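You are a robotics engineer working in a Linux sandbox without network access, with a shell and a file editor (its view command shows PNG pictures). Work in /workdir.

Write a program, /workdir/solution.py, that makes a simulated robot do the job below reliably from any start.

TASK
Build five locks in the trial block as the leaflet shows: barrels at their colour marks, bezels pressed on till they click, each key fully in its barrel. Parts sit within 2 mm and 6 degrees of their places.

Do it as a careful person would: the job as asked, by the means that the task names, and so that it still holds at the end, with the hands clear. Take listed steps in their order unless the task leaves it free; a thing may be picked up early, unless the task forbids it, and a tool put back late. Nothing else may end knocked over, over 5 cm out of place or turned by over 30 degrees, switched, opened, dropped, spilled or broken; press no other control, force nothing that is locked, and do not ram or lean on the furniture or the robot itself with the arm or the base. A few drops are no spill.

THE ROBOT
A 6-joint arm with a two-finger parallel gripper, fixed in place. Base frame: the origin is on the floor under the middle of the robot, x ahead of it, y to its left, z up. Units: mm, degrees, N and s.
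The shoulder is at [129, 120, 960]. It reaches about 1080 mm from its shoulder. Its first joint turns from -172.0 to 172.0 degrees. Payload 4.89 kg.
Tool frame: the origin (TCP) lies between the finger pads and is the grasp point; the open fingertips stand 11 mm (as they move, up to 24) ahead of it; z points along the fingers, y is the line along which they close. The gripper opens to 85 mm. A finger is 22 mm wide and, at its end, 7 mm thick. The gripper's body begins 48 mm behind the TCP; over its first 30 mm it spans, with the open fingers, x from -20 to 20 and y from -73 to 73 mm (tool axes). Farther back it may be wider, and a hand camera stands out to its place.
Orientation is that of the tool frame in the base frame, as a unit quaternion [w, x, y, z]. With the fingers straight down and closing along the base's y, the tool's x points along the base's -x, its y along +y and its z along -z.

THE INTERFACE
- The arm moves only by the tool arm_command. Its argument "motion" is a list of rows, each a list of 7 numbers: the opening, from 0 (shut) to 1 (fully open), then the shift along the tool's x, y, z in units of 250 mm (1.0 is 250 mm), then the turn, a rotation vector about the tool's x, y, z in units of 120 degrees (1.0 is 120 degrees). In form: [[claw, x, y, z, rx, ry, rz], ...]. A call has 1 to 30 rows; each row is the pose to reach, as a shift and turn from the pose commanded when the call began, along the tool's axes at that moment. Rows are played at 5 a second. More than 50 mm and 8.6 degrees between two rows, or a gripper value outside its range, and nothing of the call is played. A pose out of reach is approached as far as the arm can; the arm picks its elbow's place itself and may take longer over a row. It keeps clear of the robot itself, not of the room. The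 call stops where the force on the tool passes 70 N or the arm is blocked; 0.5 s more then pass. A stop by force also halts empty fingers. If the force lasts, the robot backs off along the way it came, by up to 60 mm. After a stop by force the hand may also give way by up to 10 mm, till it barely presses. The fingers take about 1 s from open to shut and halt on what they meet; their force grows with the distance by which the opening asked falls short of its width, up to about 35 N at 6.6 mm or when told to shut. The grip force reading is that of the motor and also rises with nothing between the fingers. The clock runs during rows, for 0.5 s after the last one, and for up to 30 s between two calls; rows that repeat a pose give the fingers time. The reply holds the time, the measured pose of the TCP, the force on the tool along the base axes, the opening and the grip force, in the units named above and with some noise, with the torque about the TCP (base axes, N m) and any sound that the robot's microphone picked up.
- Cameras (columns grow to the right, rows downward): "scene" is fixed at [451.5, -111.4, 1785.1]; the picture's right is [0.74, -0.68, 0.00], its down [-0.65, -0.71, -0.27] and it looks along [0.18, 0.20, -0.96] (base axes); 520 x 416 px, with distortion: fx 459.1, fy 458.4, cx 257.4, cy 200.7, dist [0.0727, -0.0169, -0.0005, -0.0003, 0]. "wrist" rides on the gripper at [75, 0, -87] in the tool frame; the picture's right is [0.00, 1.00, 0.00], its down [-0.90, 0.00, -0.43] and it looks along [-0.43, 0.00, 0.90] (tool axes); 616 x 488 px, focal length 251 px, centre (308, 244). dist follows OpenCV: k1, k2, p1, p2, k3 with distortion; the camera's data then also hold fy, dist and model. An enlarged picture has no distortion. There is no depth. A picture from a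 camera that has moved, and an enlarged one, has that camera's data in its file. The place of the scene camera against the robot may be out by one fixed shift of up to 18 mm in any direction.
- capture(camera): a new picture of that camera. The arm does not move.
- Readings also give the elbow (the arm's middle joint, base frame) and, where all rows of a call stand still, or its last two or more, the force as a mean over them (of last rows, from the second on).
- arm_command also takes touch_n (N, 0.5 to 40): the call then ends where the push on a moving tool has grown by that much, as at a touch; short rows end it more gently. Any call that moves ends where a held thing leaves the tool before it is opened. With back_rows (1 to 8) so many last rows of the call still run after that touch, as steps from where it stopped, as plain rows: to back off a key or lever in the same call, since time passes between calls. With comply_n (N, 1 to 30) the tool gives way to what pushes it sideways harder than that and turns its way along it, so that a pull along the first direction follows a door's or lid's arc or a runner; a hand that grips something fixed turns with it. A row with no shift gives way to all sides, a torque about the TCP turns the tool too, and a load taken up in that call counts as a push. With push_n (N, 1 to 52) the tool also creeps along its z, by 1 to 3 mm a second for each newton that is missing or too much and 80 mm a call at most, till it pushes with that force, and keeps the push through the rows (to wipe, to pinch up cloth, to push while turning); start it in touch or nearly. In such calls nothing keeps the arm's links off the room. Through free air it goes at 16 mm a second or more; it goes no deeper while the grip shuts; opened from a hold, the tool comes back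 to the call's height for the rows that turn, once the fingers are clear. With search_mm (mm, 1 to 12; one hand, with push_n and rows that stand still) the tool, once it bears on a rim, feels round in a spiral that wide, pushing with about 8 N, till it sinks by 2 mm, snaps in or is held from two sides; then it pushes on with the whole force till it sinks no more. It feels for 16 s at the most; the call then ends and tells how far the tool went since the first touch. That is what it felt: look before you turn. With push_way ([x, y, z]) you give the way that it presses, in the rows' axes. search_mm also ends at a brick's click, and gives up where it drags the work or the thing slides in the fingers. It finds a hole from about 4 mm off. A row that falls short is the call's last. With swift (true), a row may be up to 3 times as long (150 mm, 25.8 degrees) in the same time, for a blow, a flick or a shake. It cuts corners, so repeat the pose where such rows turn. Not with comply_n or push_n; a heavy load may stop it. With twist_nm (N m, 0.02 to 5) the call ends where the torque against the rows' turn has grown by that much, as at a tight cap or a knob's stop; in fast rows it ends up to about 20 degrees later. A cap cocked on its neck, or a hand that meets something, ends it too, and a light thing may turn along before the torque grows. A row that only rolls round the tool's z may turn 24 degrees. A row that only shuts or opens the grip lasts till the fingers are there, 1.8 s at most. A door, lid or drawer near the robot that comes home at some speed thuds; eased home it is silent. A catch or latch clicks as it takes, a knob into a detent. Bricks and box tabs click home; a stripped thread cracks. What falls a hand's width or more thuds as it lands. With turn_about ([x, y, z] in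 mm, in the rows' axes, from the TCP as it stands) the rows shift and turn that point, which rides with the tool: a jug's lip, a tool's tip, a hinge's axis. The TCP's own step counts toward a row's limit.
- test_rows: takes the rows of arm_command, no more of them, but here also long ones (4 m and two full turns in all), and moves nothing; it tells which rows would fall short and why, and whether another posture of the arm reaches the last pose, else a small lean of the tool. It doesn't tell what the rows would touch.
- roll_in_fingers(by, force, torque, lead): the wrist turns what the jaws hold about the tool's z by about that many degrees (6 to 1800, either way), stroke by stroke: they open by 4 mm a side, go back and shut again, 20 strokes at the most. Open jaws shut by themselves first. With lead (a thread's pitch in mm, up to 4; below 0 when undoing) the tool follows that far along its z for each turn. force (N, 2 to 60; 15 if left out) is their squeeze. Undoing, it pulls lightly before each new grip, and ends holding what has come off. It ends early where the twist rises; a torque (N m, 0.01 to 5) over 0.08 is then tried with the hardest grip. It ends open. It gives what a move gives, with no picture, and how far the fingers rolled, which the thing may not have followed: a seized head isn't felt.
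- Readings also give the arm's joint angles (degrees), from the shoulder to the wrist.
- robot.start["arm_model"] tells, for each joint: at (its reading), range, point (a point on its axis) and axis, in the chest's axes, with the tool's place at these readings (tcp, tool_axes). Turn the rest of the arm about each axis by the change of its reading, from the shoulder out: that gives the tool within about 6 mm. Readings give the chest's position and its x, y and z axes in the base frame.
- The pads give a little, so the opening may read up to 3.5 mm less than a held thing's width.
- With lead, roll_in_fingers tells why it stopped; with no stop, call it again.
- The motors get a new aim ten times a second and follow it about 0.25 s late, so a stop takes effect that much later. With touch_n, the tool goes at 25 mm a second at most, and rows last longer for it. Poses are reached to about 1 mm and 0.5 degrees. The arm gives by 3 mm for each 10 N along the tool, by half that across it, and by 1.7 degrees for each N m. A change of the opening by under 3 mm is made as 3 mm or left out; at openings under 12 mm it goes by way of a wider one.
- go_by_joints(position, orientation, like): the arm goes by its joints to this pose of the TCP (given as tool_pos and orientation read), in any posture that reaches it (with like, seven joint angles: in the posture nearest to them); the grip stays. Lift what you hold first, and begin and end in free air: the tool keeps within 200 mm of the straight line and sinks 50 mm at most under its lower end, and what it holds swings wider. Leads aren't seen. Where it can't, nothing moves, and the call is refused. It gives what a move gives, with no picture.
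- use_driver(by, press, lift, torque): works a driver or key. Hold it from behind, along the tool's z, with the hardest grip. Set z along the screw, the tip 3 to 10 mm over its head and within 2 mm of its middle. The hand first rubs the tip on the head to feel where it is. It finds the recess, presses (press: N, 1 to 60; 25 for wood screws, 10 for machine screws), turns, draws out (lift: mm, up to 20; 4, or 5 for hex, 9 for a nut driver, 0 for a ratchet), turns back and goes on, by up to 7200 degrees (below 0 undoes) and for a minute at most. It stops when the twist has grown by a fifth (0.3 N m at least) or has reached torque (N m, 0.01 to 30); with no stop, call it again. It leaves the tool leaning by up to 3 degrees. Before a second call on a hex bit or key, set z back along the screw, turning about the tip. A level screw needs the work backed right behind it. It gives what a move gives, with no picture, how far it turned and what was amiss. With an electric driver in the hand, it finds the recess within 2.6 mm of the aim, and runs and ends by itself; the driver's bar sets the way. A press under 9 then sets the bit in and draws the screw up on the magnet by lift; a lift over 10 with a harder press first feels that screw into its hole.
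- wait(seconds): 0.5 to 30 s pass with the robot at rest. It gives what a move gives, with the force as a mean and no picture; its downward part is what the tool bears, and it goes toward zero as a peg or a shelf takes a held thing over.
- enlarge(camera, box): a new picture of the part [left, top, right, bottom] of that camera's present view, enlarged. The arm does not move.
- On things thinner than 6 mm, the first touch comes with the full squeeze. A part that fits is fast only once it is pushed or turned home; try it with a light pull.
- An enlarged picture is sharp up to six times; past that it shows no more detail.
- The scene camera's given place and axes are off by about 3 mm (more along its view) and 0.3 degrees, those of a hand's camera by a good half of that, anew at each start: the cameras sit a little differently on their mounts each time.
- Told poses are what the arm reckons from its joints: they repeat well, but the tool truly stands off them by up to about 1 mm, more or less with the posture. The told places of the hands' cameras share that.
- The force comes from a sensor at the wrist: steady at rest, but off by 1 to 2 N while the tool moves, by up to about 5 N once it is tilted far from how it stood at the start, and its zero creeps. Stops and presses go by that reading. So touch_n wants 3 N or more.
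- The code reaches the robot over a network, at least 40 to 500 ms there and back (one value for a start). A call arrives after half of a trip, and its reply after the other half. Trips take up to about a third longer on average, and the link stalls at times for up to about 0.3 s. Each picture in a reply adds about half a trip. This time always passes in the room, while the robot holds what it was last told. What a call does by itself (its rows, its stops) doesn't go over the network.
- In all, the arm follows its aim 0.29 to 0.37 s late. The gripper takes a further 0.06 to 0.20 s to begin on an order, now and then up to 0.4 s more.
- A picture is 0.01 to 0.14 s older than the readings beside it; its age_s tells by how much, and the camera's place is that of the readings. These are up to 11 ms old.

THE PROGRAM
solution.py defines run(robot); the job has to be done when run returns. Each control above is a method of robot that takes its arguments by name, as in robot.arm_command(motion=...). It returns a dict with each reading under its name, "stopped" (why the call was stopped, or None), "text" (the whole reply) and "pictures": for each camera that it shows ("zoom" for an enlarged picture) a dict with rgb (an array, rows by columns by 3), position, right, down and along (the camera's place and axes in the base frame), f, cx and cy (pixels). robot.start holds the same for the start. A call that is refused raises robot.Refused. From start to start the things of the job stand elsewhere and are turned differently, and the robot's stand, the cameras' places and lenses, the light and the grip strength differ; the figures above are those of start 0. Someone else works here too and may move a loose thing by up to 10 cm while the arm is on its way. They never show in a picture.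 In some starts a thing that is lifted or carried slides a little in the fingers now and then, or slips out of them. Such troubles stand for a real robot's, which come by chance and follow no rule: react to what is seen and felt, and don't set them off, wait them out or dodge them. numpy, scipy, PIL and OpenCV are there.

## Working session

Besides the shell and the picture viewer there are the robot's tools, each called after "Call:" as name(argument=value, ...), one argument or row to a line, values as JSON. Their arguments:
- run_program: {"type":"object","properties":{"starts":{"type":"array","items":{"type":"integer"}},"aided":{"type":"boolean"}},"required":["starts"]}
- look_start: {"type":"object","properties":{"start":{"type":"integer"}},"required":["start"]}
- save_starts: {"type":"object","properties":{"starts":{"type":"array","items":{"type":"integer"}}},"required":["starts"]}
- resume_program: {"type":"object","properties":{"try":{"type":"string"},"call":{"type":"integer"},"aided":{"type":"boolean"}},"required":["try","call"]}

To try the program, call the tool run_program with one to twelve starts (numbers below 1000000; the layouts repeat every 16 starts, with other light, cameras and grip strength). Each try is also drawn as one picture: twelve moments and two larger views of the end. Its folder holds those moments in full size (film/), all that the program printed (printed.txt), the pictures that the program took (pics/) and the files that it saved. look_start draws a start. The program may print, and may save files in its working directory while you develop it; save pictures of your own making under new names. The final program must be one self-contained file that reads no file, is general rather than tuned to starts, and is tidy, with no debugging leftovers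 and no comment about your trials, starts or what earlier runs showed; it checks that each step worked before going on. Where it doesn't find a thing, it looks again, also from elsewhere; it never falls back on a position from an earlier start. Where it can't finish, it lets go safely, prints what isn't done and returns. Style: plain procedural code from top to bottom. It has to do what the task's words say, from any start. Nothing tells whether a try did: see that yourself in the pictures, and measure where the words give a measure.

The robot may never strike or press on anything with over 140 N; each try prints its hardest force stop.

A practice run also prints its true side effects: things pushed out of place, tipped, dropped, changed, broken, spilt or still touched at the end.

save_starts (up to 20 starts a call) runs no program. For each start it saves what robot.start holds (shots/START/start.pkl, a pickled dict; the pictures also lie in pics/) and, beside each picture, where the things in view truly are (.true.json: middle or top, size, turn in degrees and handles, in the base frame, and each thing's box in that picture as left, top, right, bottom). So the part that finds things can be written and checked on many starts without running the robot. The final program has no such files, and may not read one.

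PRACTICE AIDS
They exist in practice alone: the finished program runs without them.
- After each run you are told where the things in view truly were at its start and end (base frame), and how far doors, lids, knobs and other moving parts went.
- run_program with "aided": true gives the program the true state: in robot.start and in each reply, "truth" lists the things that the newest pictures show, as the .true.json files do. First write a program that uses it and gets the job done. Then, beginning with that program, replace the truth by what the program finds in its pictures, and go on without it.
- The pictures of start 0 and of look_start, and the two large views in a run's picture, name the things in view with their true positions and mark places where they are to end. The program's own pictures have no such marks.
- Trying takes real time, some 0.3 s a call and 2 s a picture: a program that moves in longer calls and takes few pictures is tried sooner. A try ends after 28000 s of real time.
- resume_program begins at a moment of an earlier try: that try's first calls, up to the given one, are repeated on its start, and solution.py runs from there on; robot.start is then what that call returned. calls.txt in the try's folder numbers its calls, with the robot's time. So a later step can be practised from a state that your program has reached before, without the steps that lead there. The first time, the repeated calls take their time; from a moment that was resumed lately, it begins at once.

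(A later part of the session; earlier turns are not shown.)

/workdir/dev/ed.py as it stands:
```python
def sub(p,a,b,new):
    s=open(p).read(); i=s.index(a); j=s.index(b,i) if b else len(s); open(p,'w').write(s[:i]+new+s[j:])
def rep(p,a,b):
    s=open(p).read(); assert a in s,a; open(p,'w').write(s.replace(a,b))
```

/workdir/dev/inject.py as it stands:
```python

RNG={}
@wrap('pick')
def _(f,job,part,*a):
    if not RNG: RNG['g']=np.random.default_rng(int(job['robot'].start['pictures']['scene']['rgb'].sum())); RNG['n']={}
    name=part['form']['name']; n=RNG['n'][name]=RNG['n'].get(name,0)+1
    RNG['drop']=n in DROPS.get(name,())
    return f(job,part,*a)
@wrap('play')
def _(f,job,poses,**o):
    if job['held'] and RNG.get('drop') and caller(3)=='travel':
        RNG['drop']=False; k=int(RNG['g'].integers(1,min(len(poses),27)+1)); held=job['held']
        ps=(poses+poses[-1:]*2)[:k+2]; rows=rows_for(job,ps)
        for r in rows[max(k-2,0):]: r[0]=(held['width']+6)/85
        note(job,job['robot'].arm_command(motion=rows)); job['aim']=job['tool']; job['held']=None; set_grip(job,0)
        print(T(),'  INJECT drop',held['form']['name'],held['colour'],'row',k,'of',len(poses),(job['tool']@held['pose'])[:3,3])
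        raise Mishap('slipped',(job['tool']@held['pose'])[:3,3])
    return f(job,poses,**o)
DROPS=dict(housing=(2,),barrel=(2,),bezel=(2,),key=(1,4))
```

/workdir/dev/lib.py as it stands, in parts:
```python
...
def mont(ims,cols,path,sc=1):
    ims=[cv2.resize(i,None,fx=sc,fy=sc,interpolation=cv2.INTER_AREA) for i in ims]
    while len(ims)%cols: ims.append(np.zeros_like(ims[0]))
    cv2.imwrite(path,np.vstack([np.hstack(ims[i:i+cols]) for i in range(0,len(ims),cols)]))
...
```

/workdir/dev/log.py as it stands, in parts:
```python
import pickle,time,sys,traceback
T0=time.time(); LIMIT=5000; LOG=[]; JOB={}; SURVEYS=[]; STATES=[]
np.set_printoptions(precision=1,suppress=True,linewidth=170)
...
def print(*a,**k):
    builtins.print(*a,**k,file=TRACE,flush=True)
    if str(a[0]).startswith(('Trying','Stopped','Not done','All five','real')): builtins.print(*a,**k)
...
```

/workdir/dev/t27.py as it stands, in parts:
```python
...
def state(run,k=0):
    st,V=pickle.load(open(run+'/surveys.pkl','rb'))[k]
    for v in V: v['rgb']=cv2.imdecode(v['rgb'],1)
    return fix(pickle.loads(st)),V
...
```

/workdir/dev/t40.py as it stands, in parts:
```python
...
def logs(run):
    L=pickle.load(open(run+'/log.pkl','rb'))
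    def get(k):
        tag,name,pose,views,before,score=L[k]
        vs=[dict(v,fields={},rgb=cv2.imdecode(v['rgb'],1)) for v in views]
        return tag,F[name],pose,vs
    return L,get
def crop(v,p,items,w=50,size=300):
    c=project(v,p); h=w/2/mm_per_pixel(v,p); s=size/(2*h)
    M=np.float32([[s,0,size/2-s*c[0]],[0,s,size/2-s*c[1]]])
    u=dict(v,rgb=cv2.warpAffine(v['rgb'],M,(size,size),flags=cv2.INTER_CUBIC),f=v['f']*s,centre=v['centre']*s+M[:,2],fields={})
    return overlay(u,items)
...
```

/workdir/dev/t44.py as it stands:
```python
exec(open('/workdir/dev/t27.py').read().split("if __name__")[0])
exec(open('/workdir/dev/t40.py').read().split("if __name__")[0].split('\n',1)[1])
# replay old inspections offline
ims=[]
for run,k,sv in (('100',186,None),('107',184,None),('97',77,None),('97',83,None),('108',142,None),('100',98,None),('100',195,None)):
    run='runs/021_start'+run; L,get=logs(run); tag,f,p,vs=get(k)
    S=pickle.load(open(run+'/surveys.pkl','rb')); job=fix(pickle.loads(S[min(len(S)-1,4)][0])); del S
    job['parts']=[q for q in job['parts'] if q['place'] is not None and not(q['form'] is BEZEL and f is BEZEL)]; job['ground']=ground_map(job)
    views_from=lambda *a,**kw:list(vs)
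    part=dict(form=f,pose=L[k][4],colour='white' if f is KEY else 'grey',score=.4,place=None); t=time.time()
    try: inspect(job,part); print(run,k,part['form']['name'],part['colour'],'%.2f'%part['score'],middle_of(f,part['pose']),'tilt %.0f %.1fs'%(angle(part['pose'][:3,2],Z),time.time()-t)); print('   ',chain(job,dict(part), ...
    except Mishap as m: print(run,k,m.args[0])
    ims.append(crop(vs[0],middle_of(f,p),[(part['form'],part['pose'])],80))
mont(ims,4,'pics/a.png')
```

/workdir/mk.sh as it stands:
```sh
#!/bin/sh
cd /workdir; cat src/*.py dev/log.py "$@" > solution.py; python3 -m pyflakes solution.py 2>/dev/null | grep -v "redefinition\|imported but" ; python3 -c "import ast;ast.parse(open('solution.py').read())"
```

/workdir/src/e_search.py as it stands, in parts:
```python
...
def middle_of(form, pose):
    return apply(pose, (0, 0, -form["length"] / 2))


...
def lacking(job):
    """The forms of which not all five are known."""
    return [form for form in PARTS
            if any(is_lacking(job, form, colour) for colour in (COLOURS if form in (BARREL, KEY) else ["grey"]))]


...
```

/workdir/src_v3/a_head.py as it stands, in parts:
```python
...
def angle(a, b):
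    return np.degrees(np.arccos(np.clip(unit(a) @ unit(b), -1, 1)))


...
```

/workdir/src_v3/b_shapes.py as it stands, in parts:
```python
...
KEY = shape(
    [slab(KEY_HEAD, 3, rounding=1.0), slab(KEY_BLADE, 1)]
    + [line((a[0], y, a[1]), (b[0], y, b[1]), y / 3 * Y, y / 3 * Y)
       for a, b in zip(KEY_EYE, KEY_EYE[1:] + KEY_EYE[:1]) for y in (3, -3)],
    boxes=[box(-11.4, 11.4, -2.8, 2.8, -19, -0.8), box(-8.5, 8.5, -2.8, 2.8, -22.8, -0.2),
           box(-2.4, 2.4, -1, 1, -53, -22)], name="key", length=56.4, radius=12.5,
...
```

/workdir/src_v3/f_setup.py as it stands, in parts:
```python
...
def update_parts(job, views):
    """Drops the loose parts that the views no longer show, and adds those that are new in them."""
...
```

```bash
cd /workdir && cat > dev/t48.py <<'E'
exec(open('/workdir/dev/t44.py').read().split("# replay")[0])
run=sys.argv[1]; L,get=logs(run); ims=[]; w=float(sys.argv[2])
for k in map(int,sys.argv[3:]):
    tag,f,p,vs=get(k); print(k,tag,len(vs))
    for v in (vs*2)[-2:]: ims+=[crop(v,middle_of(f,p),[],w),crop(v,middle_of(f,p),[(f,p)],w)]
mont(ims,4,'pics/a.png',0.9)
E
python3 dev/t48.py runs/022_start64 45 25 28 32
```

```text
25 INSPECTED 2
28 INSPECTED 2
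32 INSPECTED 2
```

View /workdir/pics/a.png

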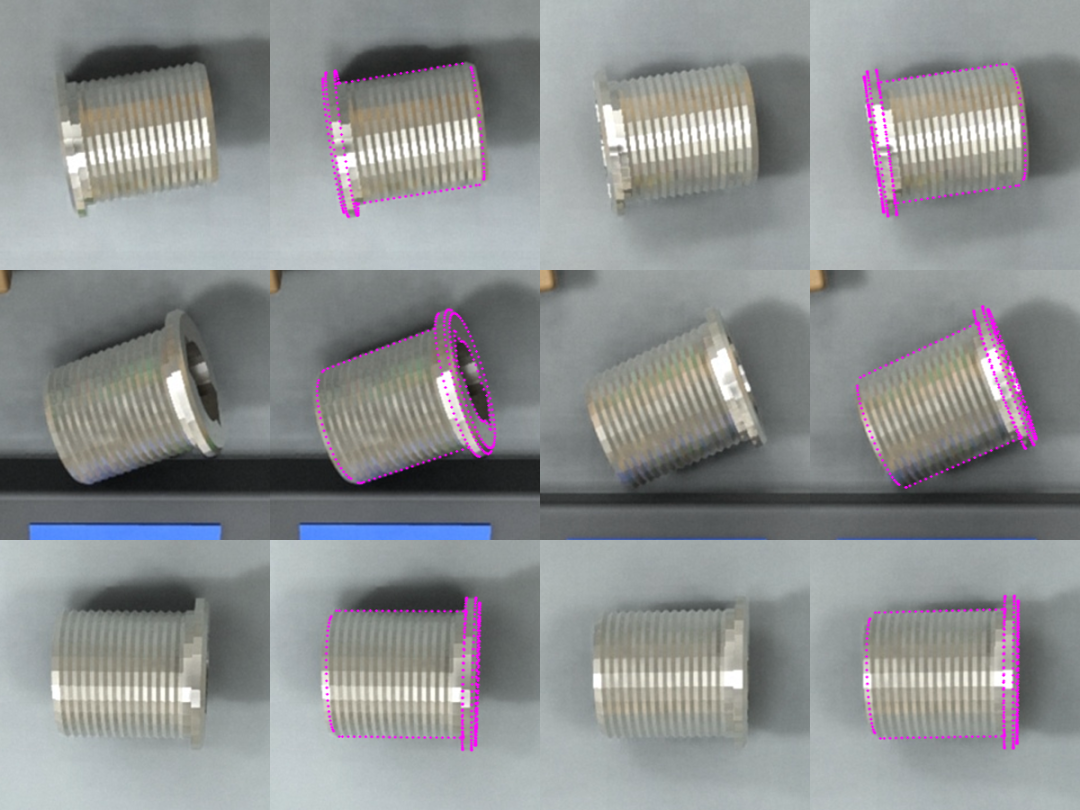

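```bash
cd /workdir && cat > dev/t49.py <<'E'
exec(open('/workdir/dev/t27.py').read().split("if __name__")[0])
for run in sys.argv[1:]:
    job,V=state(run); t=time.time(); job['parts']=[p for p in job['parts'] if p['form'] is KEY]; update_parts(job,V)
    print(run[5:],'%.0fs'%(time.time()-t),len(job['parts']),[f['name'] for f in lacking(job)],'low',[(p['form']['name'][:3],p['colour'][0],round(float(p['score']),2),round(angle(p['pose'][:3,2],Z))) for p in job['parts'] if p['score']<.5 and p['form'] is not KEY])
E
(OMP_NUM_THREADS=1 python3 dev/t49.py runs/019_* runs/020_* runs/021_start100 runs/021_start101 > /tmp/o1 2>&1 &) ; OMP_NUM_THREADS=1 python3 dev/t49.py runs/022_* runs/021_start107 runs/021_start108 runs/021_start9*; sleep 20; cat /tmp/o1
```

```text
022_start59 7s 20 [] low []
022_start60 8s 20 [] low []
022_start64 15s 20 [] low [('bar', 'w', 0.45, 85), ('hou', 'g', 0.39, 85)]
022_start65 9s 20 [] low []
022_start66 15s 20 [] low []
022_start67 13s 20 [] low [('bar', 'r', 0.37, 86)]
021_start107 13s 20 [] low []
021_start108 11s 20 [] low []
021_start97 9s 20 [] low []
021_start98 14s 20 [] low []
019_start48 15s 20 [] low [('hou', 'g', 0.38, 85)]
019_start57 12s 20 [] low []
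020_start51 12s 20 [] low [('bar', 'r', 0.34, 86)]
020_start56 9s 20 [] low []
020_start58 13s 20 [] low []
020_start61 14s 20 [] low [('hou', 'g', 0.43, 87)]
020_start62 11s 20 [] low [('bez', 'g', 0.47, 28)]
020_start63 11s 20 [] low [('hou', 'g', 0.47, 85)]
021_start100 12s 20 [] low []
021_start101 10s 20 [] low []
```

```bash
cd /workdir && cat > /tmp/e.py <<'E'
exec(open('/workdir/dev/ed.py').read())
rep('dev/inject.py',"RNG['n']={}\n","RNG['n']={}; g=RNG['g']; DROPS.update({f:(int(g.integers(1,5)),) for f in (g.choice(['housing','barrel']),g.choice(['bezel','key']))})\n")
rep('dev/inject.py',"DROPS=dict(housing=(2,),barrel=(2,),bezel=(2,),key=(1,4))","DROPS={}")
E
python3 /tmp/e.py; sed -i 's/LIMIT=5000/LIMIT=4200/' dev/log.py; ./mk.sh dev/inject.py
```

```text
(no output)
```

Call:
run_program(
  starts=[116,117,123,114,118,121],
)

```text
start 116: the program crashed; ended at 1169 s after 622 calls; force stops 0; side effects: none; picture: runs/023_start116/film.png
truly, at the start (base frame, mm): lock housing middle [561.0, 9.0, 752.0], turned 66.0 degrees; red barrel middle [578.0, -88.0, 756.0], turned 128.0 degrees; lock housing middle [551.0, -210.0, 752.0], turned 153.0 degrees; yellow barrel middle [630.0, 231.0, 756.0], turned 129.0 degrees; lock housing middle [775.0, 72.0, 752.0], turned -110.0 degrees; green barrel middle [664.0, -119.0, 764.0], turned 76.0 degrees; lock housing middle [700.0, 216.0, 752.0], turned -158.0 degrees; blue barrel middle [635.0, 5.0, 764.0], turned -90.0 degrees; lock housing middle [585.0, -132.0, 752.0], turned 18.0 degrees; white barrel middle [692.0, 171.0, 756.0], turned 61.0 degrees; chrome bezel middle [697.0, -165.0, 745.0], turned -165.0 degrees; red trial key middle [699.0, -333.0, 776.0], turned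 -95.0 degrees; chrome bezel middle [622.0, -302.0, 753.0], turned -122.0 degrees; yellow trial key middle [691.0, -433.0, 776.0], turned -95.0 degrees; chrome bezel middle [562.0, -355.0, 745.0], turned -170.0 degrees; green trial key middle [703.0, -283.0, 776.0], turned -95.0 degrees
truly, at the end (base frame, mm): red barrel middle [815.0, -48.0, 771.0], turned 92.0 degrees; yellow barrel middle [815.0, -104.0, 771.0], turned 92.0 degrees; green barrel middle [815.0, -160.0, 771.0], turned 89.0 degrees; lock housing middle [815.0, -48.0, 771.0], turned -90.0 degrees; blue barrel middle [815.0, -216.0, 771.0], turned -90.0 degrees; white barrel middle [815.0, -272.0, 771.0], turned 92.0 degrees; chrome bezel middle [815.0, -216.0, 784.0], turned -140.0 degrees; red trial key middle [699.0, -333.0, 776.0], turned -95.0 degrees; chrome bezel middle [815.0, -160.0, 784.0], turned -109.0 degrees; yellow trial key middle [691.0, -433.0, 776.0], turned -95.0 degrees; chrome bezel middle [810.0, -81.0, 766.0], turned -152.0 degrees; green trial key middle [703.0, -284.0, 776.0], turned -95.0 degrees; chrome bezel middle [815.0, -273.0, 784.0], turned -89.0 degrees; blue trial key middle [707.0, -234.0, 776.0], turned -95.0 degrees; chrome bezel middle [815.0, -105.0, 784.0], turned -88.0 degrees; white trial key middle [695.0, -383.0, 776.0], turned -95.0 degrees
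el cannot be gripped
Trying again: a bezel cannot be gripped
Trying again: a bezel cannot be gripped
Trying again: a bezel cannot be gripped
Trying again: a bezel cannot be gripped
real 4355 s
Traceback (most recent call last):
  File "solution.py", line 1747, in <lambda>
    f=globals()[name]; globals()[name]=lambda *a,**k:g(f,*a,**k)
                                                     ~^^^^^^^^^^
  File "solution.py", line 1824, in _
    try: f(robot)
         ~^^^^^^^
  File "solution.py", line 1724, in run
    step(job)
    ~~~~^^^^^
  File "solution.py", line 1703, in build
    find_lost(job, PARTS[k], place, points.pop())
    ~~~~~~~~~^^^^^^^^^^^^^^^^^^^^^^^^^^^^^^^^^^^^
  File "solution.py", line 1665, in find_lost
    look_around(job, point)
    ~~~~~~~~~~~^^^^^^^^^^^^
  File "solution.py", line 1147, in look_around
    views = survey_views(job, np.clip(x, -140, 40) + np.array([-70, 70]), y + span(100, 100))
  File "solution.py", line 1103, in survey_views
    views += views_from(job, point, 275, 320)
             ~~~~~~~~~~^^^^^^^^^^^^^^^^^^^^^^
  File "solution.py", line 1747, in <lambda>
    f=globals()[name]; globals()[name]=lambda *a,**k:g(f,*a,**k)
                                                     ~^^^^^^^^^^
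  File "solution.py", line 1758, in _
    JOB['views']=f(job,point,*a,**k)
                 ~^^^^^^^^^^^^^^^^^^
  File "solution.py", line 680, in views_from
    travel(job, tool)
    ~~~~~~^^^^^^^^^^^
  File "solution.py", line 633, in travel
    reply = play(job, up + path + path[-1:] * bool(down) + down[:-1])
  File "solution.py", line 1747, in <lambda>
    f=globals()[name]; globals()[name]=lambda *a,**k:g(f,*a,**k)
                                                     ~^^^^^^^^^^
  File "solution.py", line 1845, in _
    return f(job,poses,**o)
  File "solution.py", line 534, in play
    reply = note(job, job["robot"].arm_command(motion=rows_for(job, chunk), **options))
  File "solution.py", line 1747, in <lambda>
    f=globals()[name]; globals()[name]=lambda *a,**k:g(f,*a,**k)
                                                     ~^^^^^^^^^^
  File "solution.py", line 1799, in _
    if time.time()-T0>LIMIT: raise SystemError('watchdog')
                             ^^^^^^^^^^^^^^^^^^^^^^^^^^^^^
SystemError: watchdog

start 117: the program ran to its end; ended at 1618 s after 852 calls; force stops 0; side effects: none; picture: runs/023_start117/film.png
truly, at the start (base frame, mm): lock housing middle [601.0, -39.0, 752.0], turned 126.0 degrees; red barrel middle [728.0, 56.0, 764.0], turned 29.0 degrees; lock housing middle [647.0, 180.0, 752.0], turned 13.0 degrees; yellow barrel middle [701.0, 304.0, 756.0], turned -84.0 degrees; lock housing middle [777.0, -68.0, 752.0], turned -12.0 degrees; green barrel middle [721.0, -66.0, 756.0], turned -9.0 degrees; lock housing middle [910.0, 122.0, 752.0], turned -21.0 degrees; blue barrel middle [625.0, 134.0, 756.0], turned -140.0 degrees; lock housing middle [854.0, 168.0, 752.0], turned -21.0 degrees; white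 barrel middle [736.0, 184.0, 764.0], turned 40.0 degrees; chrome bezel middle [733.0, -136.0, 753.0], turned -58.0 degrees; red trial key middle [769.0, -237.0, 776.0], turned -93.0 degrees; chrome bezel middle [642.0, -170.0, 745.0], turned 104.0 degrees; yellow trial key middle [764.0, -337.0, 776.0], turned -93.0 degrees; chrome bezel middle [636.0, -278.0, 745.0], turned -96.0 degrees; green trial key middle [771.0, -187.0, 776.0], turned -93.0 degrees
truly, at the end (base frame, mm): green barrel middle [865.0, -60.0, 771.0], turned -92.0 degrees; blue barrel middle [865.0, -116.0, 771.0], turned -91.0 degrees; white barrel middle [865.0, -172.0, 771.0], turned 90.0 degrees; chrome bezel middle [865.0, -172.0, 784.0], turned -57.0 degrees; red trial key middle [865.0, 52.0, 786.0], turned -90.0 degrees; chrome bezel middle [865.0, -60.0, 784.0], turned 104.0 degrees; yellow trial key middle [865.0, -5.0, 786.0], turned -90.0 degrees; chrome bezel middle [865.0, -4.0, 784.0], turned -91.0 degrees; green trial key middle [865.0, -60.0, 786.0], turned -90.0 degrees; chrome bezel middle [865.0, -116.0, 784.0], turned 177.0 degrees; blue trial key middle [844.0, -106.0, 755.0], turned -8.0 degrees; chrome bezel middle [865.0, 52.0, 784.0], turned 24.0 degrees; white trial key middle [865.0, -173.0, 786.0], turned -89.0 degrees; leaflet middle [1067.0, -177.0, 873.0], turned -105.0 degrees; key board middle [734.0, -235.0, 755.0], turned -93.0 degrees; barrel board middle [734.0, 114.0, 750.0], turned -94.0 degrees
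Trying again: slipped
Trying again: slipped
Trying again: no key is found where one was seen
Trying again: a key cannot be gripped
Trying again: a key cannot be gripped
Trying again: a key cannot be gripped
Trying again: a key cannot be gripped
Trying again: a key cannot be gripped
Trying again: a key cannot be gripped
Trying again: a key cannot be gripped
Not done: key 2
real 3309 s

start 123: the program ran to its end; ended at 1047 s after 611 calls; force stops 0; side effects: none; picture: runs/023_start123/film.png
truly, at the start (base frame, mm): lock housing middle [789.0, 237.0, 752.0], turned 127.0 degrees; red barrel middle [735.0, 5.0, 764.0], turned -90.0 degrees; lock housing middle [930.0, 177.0, 752.0], turned 13.0 degrees; yellow barrel middle [733.0, 229.0, 756.0], turned -145.0 degrees; lock housing middle [774.0, -150.0, 752.0], turned -140.0 degrees; green barrel middle [788.0, -100.0, 756.0], turned -85.0 degrees; lock housing middle [724.0, -160.0, 752.0], turned 148.0 degrees; blue barrel middle [681.0, -47.0, 756.0], turned -130.0 degrees; lock housing middle [876.0, 90.0, 752.0], turned -42.0 degrees; white barrel middle [659.0, 68.0, 756.0], turned -177.0 degrees; chrome bezel middle [673.0, -123.0, 745.0], turned 176.0 degrees; red trial key middle [818.0, -320.0, 776.0], turned -90.0 degrees; chrome bezel middle [666.0, -276.0, 745.0], turned -176.0 degrees; yellow trial key middle [818.0, -420.0, 776.0], turned -90.0 degrees; chrome bezel middle [748.0, -318.0, 753.0], turned -90.0 degrees; green trial key middle [819.0, -270.0, 776.0], turned -90.0 degrees
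truly, at the end (base frame, mm): lock housing middle [915.0, 1.0, 771.0], turned 90.0 degrees; red barrel middle [915.0, 2.0, 771.0], turned -90.0 degrees; yellow barrel middle [915.0, -54.0, 771.0], turned -90.0 degrees; green barrel middle [915.0, -110.0, 771.0], turned -91.0 degrees; blue barrel middle [915.0, -166.0, 771.0], turned -90.0 degrees; white barrel middle [915.0, -222.0, 771.0], turned -90.0 degrees; chrome bezel middle [915.0, -166.0, 784.0], turned 178.0 degrees; red trial key middle [915.0, 1.0, 786.0], turned -90.0 degrees; chrome bezel middle [915.0, -110.0, 784.0], turned -169.0 degrees; yellow trial key middle [915.0, -55.0, 786.0], turned -91.0 degrees; chrome bezel middle [915.0, -222.0, 784.0], turned -81.0 degrees; green trial key middle [915.0, -111.0, 786.0], turned -90.0 degrees; chrome bezel middle [915.0, -55.0, 784.0], turned -157.0 degrees; blue trial key middle [915.0, -167.0, 786.0], turned -90.0 degrees; chrome bezel middle [915.0, 1.0, 784.0], turned -11.0 degrees; white trial key middle [915.0, -222.0, 786.0], turned 93.0 degrees
Trying again: slipped
Trying again: slipped
All five locks are built.
real 1934 s

start 114: the program ran to its end; ended at 1051 s after 653 calls; force stops 0; side effects: none; picture: runs/023_start114/film.png
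truly, at the start (base frame, mm): lock housing middle [847.0, 33.0, 752.0], turned -175.0 degrees; red barrel middle [685.0, -95.0, 764.0], turned -90.0 degrees; lock housing middle [710.0, 147.0, 752.0], turned -147.0 degrees; yellow barrel middle [630.0, 134.0, 756.0], turned -138.0 degrees; lock housing middle [613.0, -244.0, 752.0], turned 137.0 degrees; green barrel middle [790.0, -190.0, 756.0], turned 21.0 degrees; lock housing middle [807.0, -17.0, 752.0], turned 28.0 degrees; blue barrel middle [670.0, -199.0, 756.0], turned -163.0 degrees; lock housing middle [627.0, -173.0, 752.0], turned 143.0 degrees; white barrel middle [623.0, -117.0, 756.0], turned 94.0 degrees; chrome bezel middle [619.0, -300.0, 745.0], turned -2.0 degrees; red trial key middle [755.0, -376.0, 776.0], turned -90.0 degrees; chrome bezel middle [685.0, -325.0, 753.0], turned -90.0 degrees; yellow trial key middle [755.0, -476.0, 776.0], turned -90.0 degrees; chrome bezel middle [648.0, -375.0, 749.0], turned 128.0 degrees; green trial key middle [755.0, -326.0, 776.0], turned -90.0 degrees
truly, at the end (base frame, mm): red barrel middle [865.0, -98.0, 771.0], turned -91.0 degrees; green barrel middle [865.0, -210.0, 771.0], turned 90.0 degrees; blue barrel middle [865.0, -266.0, 771.0], turned -90.0 degrees; lock housing middle [865.0, -322.0, 771.0], turned 89.0 degrees; white barrel middle [865.0, -322.0, 771.0], turned 90.0 degrees; chrome bezel middle [865.0, -266.0, 784.0], turned -1.0 degrees; red trial key middle [865.0, -98.0, 786.0], turned -90.0 degrees; chrome bezel middle [865.0, -322.0, 784.0], turned -88.0 degrees; yellow trial key middle [865.0, -154.0, 786.0], turned -90.0 degrees; chrome bezel middle [865.0, -98.0, 784.0], turned 129.0 degrees; green trial key middle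 [865.0, -210.0, 786.0], turned -90.0 degrees; chrome bezel middle [865.0, -210.0, 784.0], turned 75.0 degrees; blue trial key middle [865.0, -267.0, 786.0], turned -90.0 degrees; chrome bezel middle [865.0, -154.0, 784.0], turned 158.0 degrees; white trial key middle [865.0, -322.0, 786.0], turned -90.0 degrees; leaflet middle [1069.0, -232.0, 873.0], turned -80.0 degrees
Trying again: slipped
Trying again: a housing is no longer where it was
Trying again: a barrel slipped out of the fingers
Trying again: a bezel slipped out of the fingers
Trying again: slipped
All five locks are built.
real 1959 s

start 118: the program ran to its end; ended at 914 s after 639 calls; force stops 0; side effects: none; picture: runs/023_start118/film.png
truly, at the start (base frame, mm): lock housing middle [774.0, 130.0, 760.0], turned -178.0 degrees; red barrel middle [761.0, 13.0, 764.0], turned -66.0 degrees; lock housing middle [751.0, -125.0, 752.0], turned 88.0 degrees; yellow barrel middle [743.0, 253.0, 756.0], turned -83.0 degrees; lock housing middle [669.0, 138.0, 752.0], turned -148.0 degrees; green barrel middle [691.0, -45.0, 756.0], turned 138.0 degrees; lock housing middle [664.0, 193.0, 752.0], turned -75.0 degrees; blue barrel middle [681.0, 2.0, 756.0], turned -84.0 degrees; lock housing middle [803.0, 258.0, 752.0], turned -45.0 degrees; white barrel middle [712.0, 86.0, 764.0], turned 125.0 degrees; chrome bezel middle [718.0, -186.0, 750.0], turned -73.0 degrees; red trial key middle [812.0, -296.0, 776.0], turned -93.0 degrees; chrome bezel middle [745.0, -242.0, 753.0], turned -93.0 degrees; yellow trial key middle [807.0, -396.0, 776.0], turned -93.0 degrees; chrome bezel middle [743.0, -292.0, 753.0], turned -93.0 degrees; green trial key middle [815.0, -247.0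, 776.0], turned -93.0 degrees
truly, at the end (base frame, mm): red barrel middle [915.0, 2.0, 771.0], turned -91.0 degrees; lock housing middle [915.0, -222.0, 771.0], turned 91.0 degrees; yellow barrel middle [915.0, -54.0, 771.0], turned -89.0 degrees; blue barrel middle [915.0, -166.0, 771.0], turned -89.0 degrees; white barrel middle [915.0, -222.0, 771.0], turned 90.0 degrees; chrome bezel middle [915.0, 2.0, 784.0], turned -66.0 degrees; red trial key middle [915.0, 2.0, 786.0], turned -90.0 degrees; chrome bezel middle [915.0, -166.0, 784.0], turned -92.0 degrees; yellow trial key middle [916.0, -54.0, 786.0], turned -90.0 degrees; chrome bezel middle [915.0, -222.0, 784.0], turned -97.0 degrees; green trial key middle [915.0, -110.0, 786.0], turned -90.0 degrees; chrome bezel middle [915.0, -110.0, 784.0], turned -68.0 degrees; blue trial key middle [915.0, -165.0, 786.0], turned 91.0 degrees; chrome bezel middle [915.0, -54.0, 784.0], turned 112.0 degrees; white trial key middle [915.0, -222.0, 786.0], turned -90.0 degrees; leaflet middle [1107.0, -179.0, 873.0], turned -87.0 degrees
Trying again: slipped
Trying again: a barrel slipped out of the fingers
Trying again: slipped
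All five locks are built.
real 1847 s

start 121: the program ran to its end; ended at 1912 s after 1052 calls; force stops 0; side effects: ls barrel2 on the floor; picture: runs/023_start121/film.png
truly, at the start (base frame, mm): lock housing middle [909.0, 139.0, 752.0], turned 59.0 degrees; red barrel middle [765.0, -9.0, 764.0], turned 11.0 degrees; lock housing middle [772.0, 114.0, 760.0], turned -38.0 degrees; yellow barrel middle [660.0, 149.0, 756.0], turned 159.0 degrees; lock housing middle [799.0, -94.0, 752.0], turned 30.0 degrees; green barrel middle [678.0, -84.0, 747.0], turned -38.0 degrees; lock housing middle [974.0, 226.0, 752.0], turned -112.0 degrees; blue barrel middle [675.0, 20.0, 756.0], turned -47.0 degrees; lock housing middle [850.0, -21.0, 752.0], turned -169.0 degrees; white barrel middle [675.0, 66.0, 756.0], turned -13.0 degrees; chrome bezel middle [719.0, -129.0, 749.0], turned -102.0 degrees; red trial key middle [824.0, -251.0, 776.0], turned -88.0 degrees; chrome bezel middle [786.0, -223.0, 753.0], turned -65.0 degrees; yellow trial key middle [827.0, -351.0, 776.0], turned -88.0 degrees; chrome bezel middle [680.0, -291.0, 745.0], turned -156.0 degrees; green trial key middle [822.0, -202.0, 776.0], turned -88.0 degrees
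truly, at the end (base frame, mm): red barrel middle [915.0, 2.0, 771.0], turned 91.0 degrees; lock housing middle [915.0, -110.0, 771.0], turned -90.0 degrees; yellow barrel middle [915.0, -54.0, 771.0], turned 90.0 degrees; lock housing middle [915.0, -222.0, 771.0], turned 90.0 degrees; blue barrel middle [915.0, -166.0, 771.0], turned 90.0 degrees; white barrel middle [915.0, -222.0, 771.0], turned -90.0 degrees; chrome bezel middle [915.0, 2.0, 784.0], turned -70.0 degrees; red trial key middle [915.0, 2.0, 786.0], turned -90.0 degrees; chrome bezel middle [842.0, -222.0, 761.0], turned -94.0 degrees; yellow trial key middle [915.0, -54.0, 786.0], turned -90.0 degrees; chrome bezel middle [915.0, -166.0, 784.0], turned -157.0 degrees; green trial key middle [823.0, -202.0, 776.0], turned -88.0 degrees; chrome bezel middle [915.0, -222.0, 784.0], turned -123.0 degrees; blue trial key middle [915.0, -166.0, 786.0], turned -90.0 degrees; chrome bezel middle [915.0, -54.0, 784.0], turned -103.0 degrees; white trial key middle [915.0, -223.0, 786.0], turned -90.0 degrees
Trying again: slipped
Trying again: a barrel slipped out of the fingers
Trying again: a barrel slipped out of the fingers
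Trying again: slipped
Not done: barrel 3, bezel 3, key 3
real 3344 s
```

```bash
cd /workdir; for s in 114 118 121; do echo "## $s"; grep -v peak runs/023_start$s/trace.txt | grep -B7 "held thing left" | cut -c1-165; done; echo; grep -v peak runs/022_start65/trace.txt | grep -B6 "held thing left" | cut -c1-165
```

```text
## 114
      down insert [0.  0.4 3.3] [-0.5, 0.3, 0.2] 
 384 #47  see_seat barrel [ 864.6 -210.   786. ] d [ 0.3  0.3 -1.1] turn [-0.   0.  -0.1] tilt 0.0 yaw 89.8 score 0.87 green
 384 == barrel 3
 391 #49  INSPECTED barrel [629.4 133.9 772.5] d [ 0.4 -0.2 -0.4] turn [-0.  -0.1  0.5] tilt 0.3 yaw 42.0 score 0.93 yellow
      plan 0.1s cost 0.7 spare 12 w 14 pick tilt 0 yaw -37 put tilt 0 yaw 11 [-0.   0.  18.4]
 393 #50  pick barrel [629.5 133.9 772.4] d [ 0.1 -0.  -0.1] turn [ 0.  -0.1  0.2] tilt 0.3 yaw 42.2 score 0.82 yellow
      shut 14.4
 404   STOP stopped in row 15: the held thing left the tool; the commanded pose is now the measured one [] [807.6, -85.3, 849.4] 0.0 [0.0, 0.4, 0.0]
--
      push 28  [ 0.2 -0.5 -1.4] [-5.2, 4.5, 28.9] click 
 649 #79  see_seat bezel [ 864.6 -265.9  787.8] d [ 0.2  0.4 -1.2] turn [-0.4 -0.2  2.3] tilt 0.4 yaw -87.7 score 0.83 grey
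 649 == bezel 2
 656 #81  INSPECTED bezel [ 625.4 -440.4  749.7] d [ 0.5 -0.1 -0.1] turn [ 0.  -0.   0.4] tilt 0.1 yaw -7.5 score 0.74 grey
      plan 0.1s cost 0.0 spare 12 w 28 pick tilt 0 yaw -8 put tilt 0 yaw -0 [-0.   0.  16.1]
 658 #82  pick bezel [ 625.4 -440.4  749.7] d [ 0.  0. -0.] turn [-0.  -0.1  0. ] tilt 0.2 yaw -7.5 score 0.61 grey
      shut 25.2
 670   STOP stopped in row 20: the held thing left the tool; the commanded pose is now the measured one [] [863.6, -212.2, 846.7] 0.0 [-0.1, -0.7, -0.4]
## 118
      down insert [-0.5 -0.1  3.3] [0.0, 0.6, 0.5] 
 301 #37  see_seat barrel [ 915.3 -164.6  786.3] d [ 0.2  0.  -0.6] turn [-0.1  0.1 -0.6] tilt 0.1 yaw 89.3 score 0.92 blue
 301 == barrel 2
 306 #39  INSPECTED barrel [691.5 -43.6 773.4] d [-0.2 -0.3 -0. ] turn [-0.2 -0.   0.1] tilt 0.1 yaw -42.4 score 0.89 green
      plan 0.1s cost 0.7 spare 12 w 14 pick tilt 0 yaw 36 put tilt 0 yaw -11 [-0.  -0.  18.4]
 308 #40  pick barrel [691.6 -43.6 773.4] d [ 0.1 -0.   0. ] turn [-0.2  0.1  0.3] tilt 0.3 yaw -42.1 score 0.89 green
      shut 14.5
 317   STOP stopped in row 13: the held thing left the tool; the commanded pose is now the measured one [] [915.0, -109.2, 854.6] 0.0 [-0.6, 0.4, -0.1]
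## 121
Trying again: slipped
 304 SURVEY 6 views 6s gone new barb0.50/90[667.  38. 748.] lacking []
 304 == barrel 1
 319 #35  INSPECTED barrel [675.4  22.7 747.3] d [ 0.3 -0.8 -0.9] turn [-1.5  3.2 -1.3] tilt 86.9 yaw 44.1 score 0.56 blue
      plan 0.5s cost 21.7 spare 12 w 14 pick tilt 42 yaw -62 put tilt 45 yaw -79 [-6.6  0.  20.6]
 323 #36  pick barrel [675.4  22.7 747.3] d [ 0.  -0.1  0. ] turn [-0.1  0.1  0. ] tilt 86.8 yaw 44.5 score 0.55 blue
      shut 14.3
 332   STOP stopped in row 5: the held thing left the tool; the commanded pose is now the measured one [] [686.3, 10.4, 829.0] 0.0 [-2.3, 0.5, 1.4]
--
 406 #43  see_seat barrel [ 915.1 -165.4  785.8] d [ 0.1  0.1 -1.9] turn [-0.2  0.2  0.8] tilt 0.3 yaw -89.2 score 0.90 blue
 406 == barrel 2
 417 #46  INSPECTED barrel [668.3 -97.1 747. ] d [ 0.7  0.3 -0.2] turn [ 3.6 -1.6 27.4] tilt 88.0 yaw -37.0 score 0.55 green
      plan 0.4s NONE
      plan 0.5s cost 18.8 spare 12 w 14 pick tilt 43 yaw 56 put tilt 45 yaw -15 [10.1 -0.  19.1]
 421 #47  pick barrel [668.6 -97.2 747.5] d [ 0.2 -0.1  0.4] turn [ 0.1 -0.  -0. ] tilt 88.1 yaw -37.0 score 0.58 green
      shut 14.3
 431   STOP stopped in row 11: the held thing left the tool; the commanded pose is now the measured one ['heard: thud'] [699.9, 80.2, 822.0] 0.0 [-1.6, 0.3, 1.3]

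 271 #29  see_seat barrel [ 865.  -222.8  787.2] d [-0.1 -0.6 -0.2] turn [-0.   0.2 -0.5] tilt 0.2 yaw 89.5 score 0.91 white
 271 == barrel 1
 277 #31  INSPECTED barrel [633.6 125.1 773.2] d [-0.1  0.2 -0.7] turn [-0.  -0.   0.3] tilt 0.0 yaw 28.1 score 0.92 blue
      plan 0.1s cost 0.8 spare 12 w 14 pick tilt 0 yaw -28 put tilt 0 yaw 34 [-0.  -0.  18.4]
 280 #32  pick barrel [633.7 125.1 773.2] d [ 0.1 -0.  -0.1] turn [-0.   0.1  0.1] tilt 0.1 yaw 28.2 score 0.84 blue
      shut 14.4
 290   STOP stopped in row 15: the held thing left the tool; the commanded pose is now the measured one [] [793.8, -75.9, 853.6] 0.0 [-0.5, 0.4, 0.8]
```

```bash
cd /workdir && grep -h "SLID" runs/*/trace.txt | sed 's/.*held \([a-z]*\) \[[^]]*\] d \(\[[^]]*\]\) turn \(\[[^]]*\]\).*open \([0-9.]*\).*/\1 \2 \3/' | awk '{printf "%s | ", $0} NR%3==0{print ""}'; echo; for d in runs/01[5-9]* runs/02*; do f=$d/trace.txt; [ -f $f ] || f=$d/printed.txt; echo -n "${d#runs/}:$(grep -c SLID $f)/$(grep -c 'held thing left' $f) "; done
```

```text
barrel [ 0.1 -1.2 -2.5] [ -1.3  -1.1 -70.1] | housing [-1.1  0.   1. ] [-0.1 -1.2 -0. ] | barrel [ 1.  -2.8 -2. ] [ -3.1   3.8 -12.4] | 
housing [ 1.1 -0.7 -1.2] [-2.7 -1.1  0.2] | barrel [ 0.8  0.2 -1.2] [-0.2 -1.4  0. ] | bezel [ 1.4  0.  -0.1] [ 0.  -0.3  0. ] | 
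bezel [-1.1 -0.1  0.8] [ 0.  -9.2  0. ] | bezel [0.4 0.  1.4] [ 0.1 -3.7  0. ] | bezel [0.6 0.  1.3] [ 0.1 -2.6  0. ] | 
bezel [-0.3  0.1  1.1] [ 0.  -9.4  0. ] | bezel [0.8 0.1 0.1] [ 0.1  0.5 -0. ] | bezel [ 1.8  0.  -1.1] [ 0.1 -1.9  0. ] | 
bezel [0.6 0.  1.7] [ 0.  -1.8 -0. ] | bezel [1.3 0.1 0.1] [ 0.1  0.4 -0. ] | bezel [ 1.2  0.1 -0.1] [0.  0.4 0. ] | 
bezel [ 1.6  0.1 -0.2] [ 0.1  0.2 -0. ] | bezel [ 1.9  0.1 -0.6] [ 0.1 -0.7  0. ] | bezel [1.4 0.  0. ] [ 0.1  0.5 -0. ] | 
bezel [ 1.6  0.1 -0.2] [ 0.1 -0.4  0. ] | bezel [-0.2  0.1  0.1] [-0.1 -4.2  0. ] | barrel [0.1 2.4 1.6] [  6.6 -18.5 -32.1] | 
barrel [ 0.7 -1.  -2.8] [-8.6 14.4 -0.3] | bezel [ 1.9 -0.1 -0.3] [ 1.5 -1.1  0. ] | bezel [-1.3  0.1  2.6] [ 2.  -1.9  0. ] | 
bezel [0.8 0.  2.7] [ 1.  -0.9  0. ] | bezel [ 2.  0. -0.] [-0.1  0.1  0. ] | bezel [1.  0.1 1.3] [ 2.6 -2.8 -0. ] | 
bezel [1.  0.1 1.2] [ 2.5 -2.7 -0. ] | bezel [ 2.   0.1 -0.2] [ 0.1 -0.1  0. ] | bezel [ 2.2  0.  -0.7] [ 0.1 -0.   0. ] | 
bezel [ 1.9  0.  -0.3] [ 0.3 -0.3  0. ] | bezel [0.9 0.1 1.2] [ 2.6 -2.7 -0. ] | bezel [0.6 0.1 1.8] [ 2.6 -2.7 -0. ] | 
bezel [0.6 0.  1.8] [ 0.9 -0.9  0. ] | bezel [0.6 0.1 1.9] [ 0.9 -0.9 -0. ] | bezel [0.9 0.1 0.3] [ 0.9 -1.1 -0. ] | 
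key [ 0.5 -0.  -0. ] [ 0.5 -1.  -0.4] | housing [-0.   0.1  1.6] [ 0.1 -0.2  0. ] | housing [ 1.8  0.1 -1.1] [ 0.6 12.6 -0. ] | 
housing [ 1.9 -1.  -1.8] [ 0.   0.8 -0. ] | housing [0.3 0.  1.6] [-0.1 -2.3  0. ] | key [ 1.1 -0.1 -1. ] [ 1.1 -1.  -1.2] | 
housing [0.4 0.2 2.8] [ 1.4  0.4 -0. ] | barrel [ 2.8 -0.6 -3.1] [-0.5 -0.3  0. ] | housing [ 0.8 -0.3  1.6] [ 0.8 -0.2 -0. ] | 
barrel [ 1.7  0.4 -1.9] [ 1.  -1.2 -0. ] | barrel [ 0.1 -1.2  0.3] [-0.6 -1.  49.3] | barrel [ 1.7  0.1 -0.9] [ 7.2  1.  -0. ] | 
barrel [ 2.7  0.4 -0.2] [1.  0.3 0. ] | housing [ 0.8 -0.3  2. ] [ 0.6 -0.4 -0. ] | housing [ 1.   0.4 -2.9] [0.9 1.4 0. ] | 
housing [ 1.  -0.4  1.9] [ 0.5 -0.5  0. ] | barrel [ 0.7 -1.2 -1.1] [ 1.3  2.9 -0. ] | key [-0.7 -0.  -0.8] [-0.  -0.7 -0.2] | 

015_start52:0/1 015_start53:0/2 016_start52:1/0 016_start53:0/0 017_start48:2/0 017_start49:2/0 017_start50:2/0 017_start51:2/0 017_start54:2/0 017_start55:2/0 018_start48:0/0 018_start51:1/0 018_start57:0/0 018_start58:0/0 018_start61:0/0 018_start62:0/0 019_start48:2/0 019_start57:0/0 020_start51:1/0 020_start56:0/0 020_start58:1/0 020_start61:0/0 020_start62:1/0 020_start63:2/0 021_start100:15/0 021_start101:0/0 021_start107:17/0 021_start108:4/0 021_start97:0/0 021_start98:0/1 022_start59:1/0 022_start60:2/0 022_start64:1/1 022_start65:1/1 022_start66:0/0 022_start67:3/0 023_start114:2/2 023_start116:1/1 023_start117:0/0 023_start118:2/1 023_start121:0/2 023_start123:0/0 
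```

```bash
cd /workdir && grep -h -A4 "inspect barrel\|inspect bezel" runs/020_start56/trace.txt | grep "plan\|shut" | head -4; grep -h -A4 "inspect bezel" runs/020_start56/trace.txt | grep "plan\|shut" | head -2; diff src_v2/c_motion.py src/c_motion.py | head -70; grep -v peak runs/023_start116/trace.txt | grep -B7 "held thing left" | cut -c1-165
```

```text
      plan 0.1s cost 1.0 spare 12 w 14 pick tilt 0 yaw -42 put tilt 0 yaw 34 [-0.  -0.  18.4]
      plan 0.1s cost 0.6 spare 12 w 14 pick tilt 0 yaw -10 put tilt 0 yaw -11 [-0.  -0.  18.4]
      plan 0.1s cost 0.6 spare 12 w 14 pick tilt 0 yaw -17 put tilt 0 yaw 11 [-0.   0.  18.4]
      plan 0.2s cost 0.6 spare 12 w 14 pick tilt 0 yaw 1 put tilt 0 yaw -11 [-0.  -0.  18.4]
      plan 0.1s cost 0.0 spare 12 w 28 pick tilt 0 yaw -3 put tilt 0 yaw -0 [-0.  -0.  16.1]
      plan 0.1s cost 0.0 spare 12 w 28 pick tilt 0 yaw -4 put tilt 0 yaw -0 [-0.   0.  16.1]
8,9c8,11
<     job["clicks"] += sum("snap" in text or "click" in text
<                          for text in reply["text"].splitlines() if text.startswith("heard"))
---
>     heard = " ".join(text for text in reply["text"].splitlines() if text.startswith("heard"))
>     if job["sockets"] and ("snap" in heard or "click" in heard):
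>         tip = apply(job["tool"], fingertip(reply["opening"]) * Z)
>         job["clicked"].add(int(np.argmin([np.linalg.norm(pose[:3, 3] - tip) for pose in job["sockets"]])))
89c91
< def arm_fits(job, tool, obstacles):
---
> def arm_fits(job, tool, obstacles, slack=0.0):
91c93,94
<     return 0.4 < stretch < 0.98 and abs(roll) < 165 and gap(job, joints, obstacles, 70) > 62
---
>     return (0.4 < stretch < 0.98 + 0.01 * slack and abs(roll) < 165 + 5 * slack
>             and gap(job, joints, obstacles, 70) > 62 - 3 * slack)
 622 #84  pick bezel [ 561.4 -355.1  751.6] d [ 1.   0.3 -0. ] turn [0.  0.  0.4] tilt 0.1 yaw -1.7 score 0.54 grey
      shut 26.4
 634 #85  held bezel [815.7 -49.5 817.9] d [0.1 0.  0.2] turn [0.  0.1 0. ] tilt 0.0 yaw -0.4 score 0.56 open 26.4 
      target [0.3 0.2 0. ] short 0 tilt 0 yaw -0
      down insert [-0.2 -0.3  2.6] [-0.1, 0.1, -0.3] TOUCH
      down insert [ 0.7 -0.4  3.1] [0.0, 0.1, 0.2] TOUCH
      down insert [-1.3 -0.8  3.8] [0.1, 0.2, 0.5] TOUCH
 648   STOP stopped in row 3: the held thing left the tool; the commanded pose is now the measured one [] [814.8, -48.3, 833.9] 0.0 [0.0, 0.2, -0.5]
```

```bash
cd /workdir && grep -v "peak\|NONE$" runs/023_start116/trace.txt | awk '/#81 /{f=1} f{n++; print} n>32{exit}' | cut -c1-165; grep -v "peak\|NONE$" runs/023_start117/trace.txt | awk '/INJECT drop key/{f=1} f{n++; print} n>14{exit}' | cut -c1-165
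```

```text
 613 #81  see_seat bezel [ 815.2 -105.3  789.7] d [ 0.5 -0.4 -0.7] turn [-0.1  0.2  2.7] tilt 0.2 yaw -87.4 score 0.79 grey
 613 == bezel 4
 620 #83  INSPECTED bezel [ 560.4 -355.4  751.6] d [-0.7  0.3 -0.2] turn [ 0.   0.  -2.6] tilt 0.1 yaw -2.2 score 0.60 grey
      plan 0.1s cost 0.0 spare 12 w 28 pick tilt 0 yaw -2 put tilt 0 yaw -0 [-0.   0.  16.1]
 622 #84  pick bezel [ 561.4 -355.1  751.6] d [ 1.   0.3 -0. ] turn [0.  0.  0.4] tilt 0.1 yaw -1.7 score 0.54 grey
      shut 26.4
 634 #85  held bezel [815.7 -49.5 817.9] d [0.1 0.  0.2] turn [0.  0.1 0. ] tilt 0.0 yaw -0.4 score 0.56 open 26.4 
      target [0.3 0.2 0. ] short 0 tilt 0 yaw -0
      down insert [-0.2 -0.3  2.6] [-0.1, 0.1, -0.3] TOUCH
      down insert [ 0.7 -0.4  3.1] [0.0, 0.1, 0.2] TOUCH
      down insert [-1.3 -0.8  3.8] [0.1, 0.2, 0.5] TOUCH
 648   STOP stopped in row 3: the held thing left the tool; the commanded pose is now the measured one [] [814.8, -48.3, 833.9] 0.0 [0.0, 0.2, -0.5]
Trying again: a bezel slipped out of the fingers
 652 #86  see_seat NONE bezel [814.7 -48.9 790.5] d [0. 0. 0.] turn [0. 0. 0.] tilt 0.0 yaw 90.0 score 0.00
 669 SURVEY 6 views 8s gone new bezg0.32/90[809. -84. 769.] lacking []
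 669 == bezel 4
 681 #88  INSPECTED bezel [813.5 -85.2 764.8] d [ 1.   2.6 -4.1] turn [-2.7  7.8  1.9] tilt 98.1 yaw -61.3 score 0.44 grey
      plan 0.6s cost 17.0 spare 12 w 28 pick tilt 48 yaw 90 put tilt 40 yaw -0 [-3.4  0.  17.3]
      plan 0.5s cost 17.0 spare 12 w 28 pick tilt 48 yaw 90 put tilt 40 yaw -0 [-3.4  0.  17.3]
      plan 0.7s cost 17.0 spare 12 w 28 pick tilt 48 yaw 90 put tilt 40 yaw -0 [-3.4  0.  17.3]
      plan 0.5s cost 17.3 spare 12 w 28 pick tilt 43 yaw -90 put tilt 45 yaw -0 [-3.7  0.  17.6]
      plan 0.7s cost 17.0 spare 12 w 28 pick tilt 48 yaw -90 put tilt 40 yaw -0 [-3.4  0.  17.3]
      plan 0.6s cost 20.0 spare 12 w 28 pick tilt 33 yaw -90 put tilt 55 yaw -0 [ 0.7 -0.  18.3]
      plan 0.3s cost 16.2 spare 12 w 28 pick tilt 48 yaw 45 put tilt 40 yaw -0 [-3.4  0.  17.3]
      plan 0.3s cost 19.3 spare 12 w 28 pick tilt 33 yaw 45 put tilt 55 yaw -0 [ 0.7 -0.  18.3]
      plan 1.4s cost 27.2 spare 12 w 28 pick tilt 26 yaw -135 put tilt 65 yaw 66 [-0.2  0.  19.1]
      plan 0.4s cost 16.2 spare 12 w 28 pick tilt 48 yaw -45 put tilt 40 yaw -0 [-3.4  0.  17.3]
      plan 0.2s cost 16.2 spare 12 w 28 pick tilt 48 yaw -45 put tilt 40 yaw -0 [-3.4  0.  17.3]
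      plan 0.9s cost 27.2 spare 12 w 28 pick tilt 26 yaw 135 put tilt 65 yaw 66 [-0.2  0.  19.1]
      plan 0.2s cost 16.6 spare 12 w 28 pick tilt 48 yaw -45 put tilt 40 yaw 48 [ 3.4  0.  17.3]
      plan 0.3s cost 16.6 spare 12 w 28 pick tilt 48 yaw -45 put tilt 40 yaw 48 [ 3.4  0.  17.3]
      plan 0.3s cost 16.6 spare 12 w 28 pick tilt 48 yaw -45 put tilt 40 yaw 48 [ 3.4  0.  17.3]
      plan 0.1s cost 17.0 spare 12 w 28 pick tilt 43 yaw 45 put tilt 45 yaw 54 [ 3.7  0.  17.6]
 695   INJECT drop key blue row 7 of 7 [ 865.3 -116.9  865.2]
Trying again: slipped
 698 #92  see_seat NONE key [ 865.6 -116.7  814.9] d [0. 0. 0.] turn [0. 0. 0.] tilt 0.0 yaw 90.0 score 0.00
 723 SURVEY 6 views 59s gone new lacking ['key']
 723 == key 1
 756 #93  see_seat NONE key [ 865.6 -116.7  814.9] d [0. 0. 0.] turn [0. 0. 0.] tilt 0.0 yaw 90.0 score 0.00
 818 SURVEY 21 views 113s gone new lacking ['key']
 818 == key 1
 852 #94  see_seat NONE key [ 865.6 -116.7  814.9] d [0. 0. 0.] turn [0. 0. 0.] tilt 0.0 yaw 90.0 score 0.00
 916 SURVEY 20 views 140s gone new lacking ['key']
 916 == key 1
 949 #95  see_seat NONE key [ 865.6 -116.7  814.9] d [0. 0. 0.] turn [0. 0. 0.] tilt 0.0 yaw 90.0 score 0.00
1010 SURVEY 20 views 34s gone new keyb0.31/68[853. -80. 782.] lacking []
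1010 == key 2
Trying again: no key is found where one was seen
```

```bash
cd /workdir && grep -n "INSPECTED key\|#9[5-9] " runs/023_start117/trace.txt | cut -c1-165 | sed -n 1,14p; grep "peak" runs/023_start117/trace.txt | sed -n 1,200p | awk 'NR>0' | grep -n "8[3-6][0-9]\. *-\(9\|10\|11\)" | head; python3 dev/t48.py runs/023_start116 60 83 84 85 88; cp pics/a.png pics/b.png; k=$(grep "INSPECTED key" runs/023_start117/trace.txt | tail -1 | sed 's/.*#\([0-9]*\).*/\1/'); python3 dev/t48.py runs/023_start117 110 $k; python3 -c "
import cv2,numpy as np
cv2.imwrite('pics/a.png',np.vstack([cv2.imread('pics/b.png'),cv2.imread('pics/a.png')]))"
```

```text
163: 651 #85  INSPECTED key [ 767.  -288.4  805.2] d [ 0.3 -0.3 -0.1] turn [-0.   0.  -0.3] tilt 1.6 yaw 86.9 score 0.66 white
173: 682 #90  INSPECTED key [ 773.3 -138.9  805.4] d [-0.3 -0.5  0.1] turn [ 0.  -0.1 -0.2] tilt 2.0 yaw 87.2 score 0.73 blue
242: 949 #95  see_seat NONE key [ 865.6 -116.7  814.9] d [0. 0. 0.] turn [0. 0. 0.] tilt 0.0 yaw 90.0 score 0.00
262:1114 #98  INSPECTED key [ 771.  -188.8  805.3] d [-0.2 -0.   0. ] turn [-0.1 -0.1  0.3] tilt 2.1 yaw 87.7 score 0.73 green
264:1117 #99  pick key [ 771.  -188.9  805.3] d [ 0. -0.  0.] turn [-0.3 -0.1 -0.3] tilt 2.3 yaw 87.4 score 0.72 green
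280:1189 #105 INSPECTED key [867.4 -57.7 822.4] d [-0.2 -0.2 -0. ] turn [-0.1  0.   0.1] tilt 3.9 yaw -87.7 score 0.68 green
290:1223 #110 INSPECTED key [ 764.1 -338.9  805. ] d [-0.9 -0.6 -0.2] turn [0.  0.1 0.1] tilt 1.7 yaw 87.3 score 0.70 yellow
300:1260 #115 INSPECTED key [ 768.6 -240.3  805.2] d [-0.5 -2.  -0.1] turn [-0.1 -0.1 -0. ] tilt 1.8 yaw 87.3 score 0.60 red
312:1305 #121 INSPECTED key [848.2 -78.8 756.2] d [ 0.4 -0.2 -1.7] turn [ 2.7  0.3 -6. ] tilt 89.1 yaw -7.6 score 0.77 blue
359:1350 #123 INSPECTED key [848.1 -78.6 756.2] d [-0.1  0.2 -0. ] turn [ 0.8 -0.3  0.6] tilt 89.9 yaw -7.9 score 0.79 blue
406:1397 #125 INSPECTED key [848.  -79.  756.6] d [-0.1 -0.4  0.3] turn [-0.3  0.1 -0.2] tilt 89.6 yaw -7.8 score 0.73 blue
453:1447 #127 INSPECTED key [847.8 -78.9 756.8] d [-0.3  0.2  0.2] turn [-0.8  0.5  0.5] tilt 88.8 yaw -7.3 score 0.80 blue
500:1494 #129 INSPECTED key [848.4 -78.7 755.5] d [ 0.6  0.1 -1.3] turn [ 1.  -0.5 -0.6] tilt 89.9 yaw -7.9 score 0.80 blue
547:1539 #131 INSPECTED key [848.2 -78.5 755.6] d [-0.2  0.2  0.1] turn [ 0.4 -0.1  0.2] tilt 90.2 yaw -8.0 score 0.77 blue
83 INSPECTED 2
84 pick 3
85 held 1
88 INSPECTED 2
133 INSPECTED 2
```

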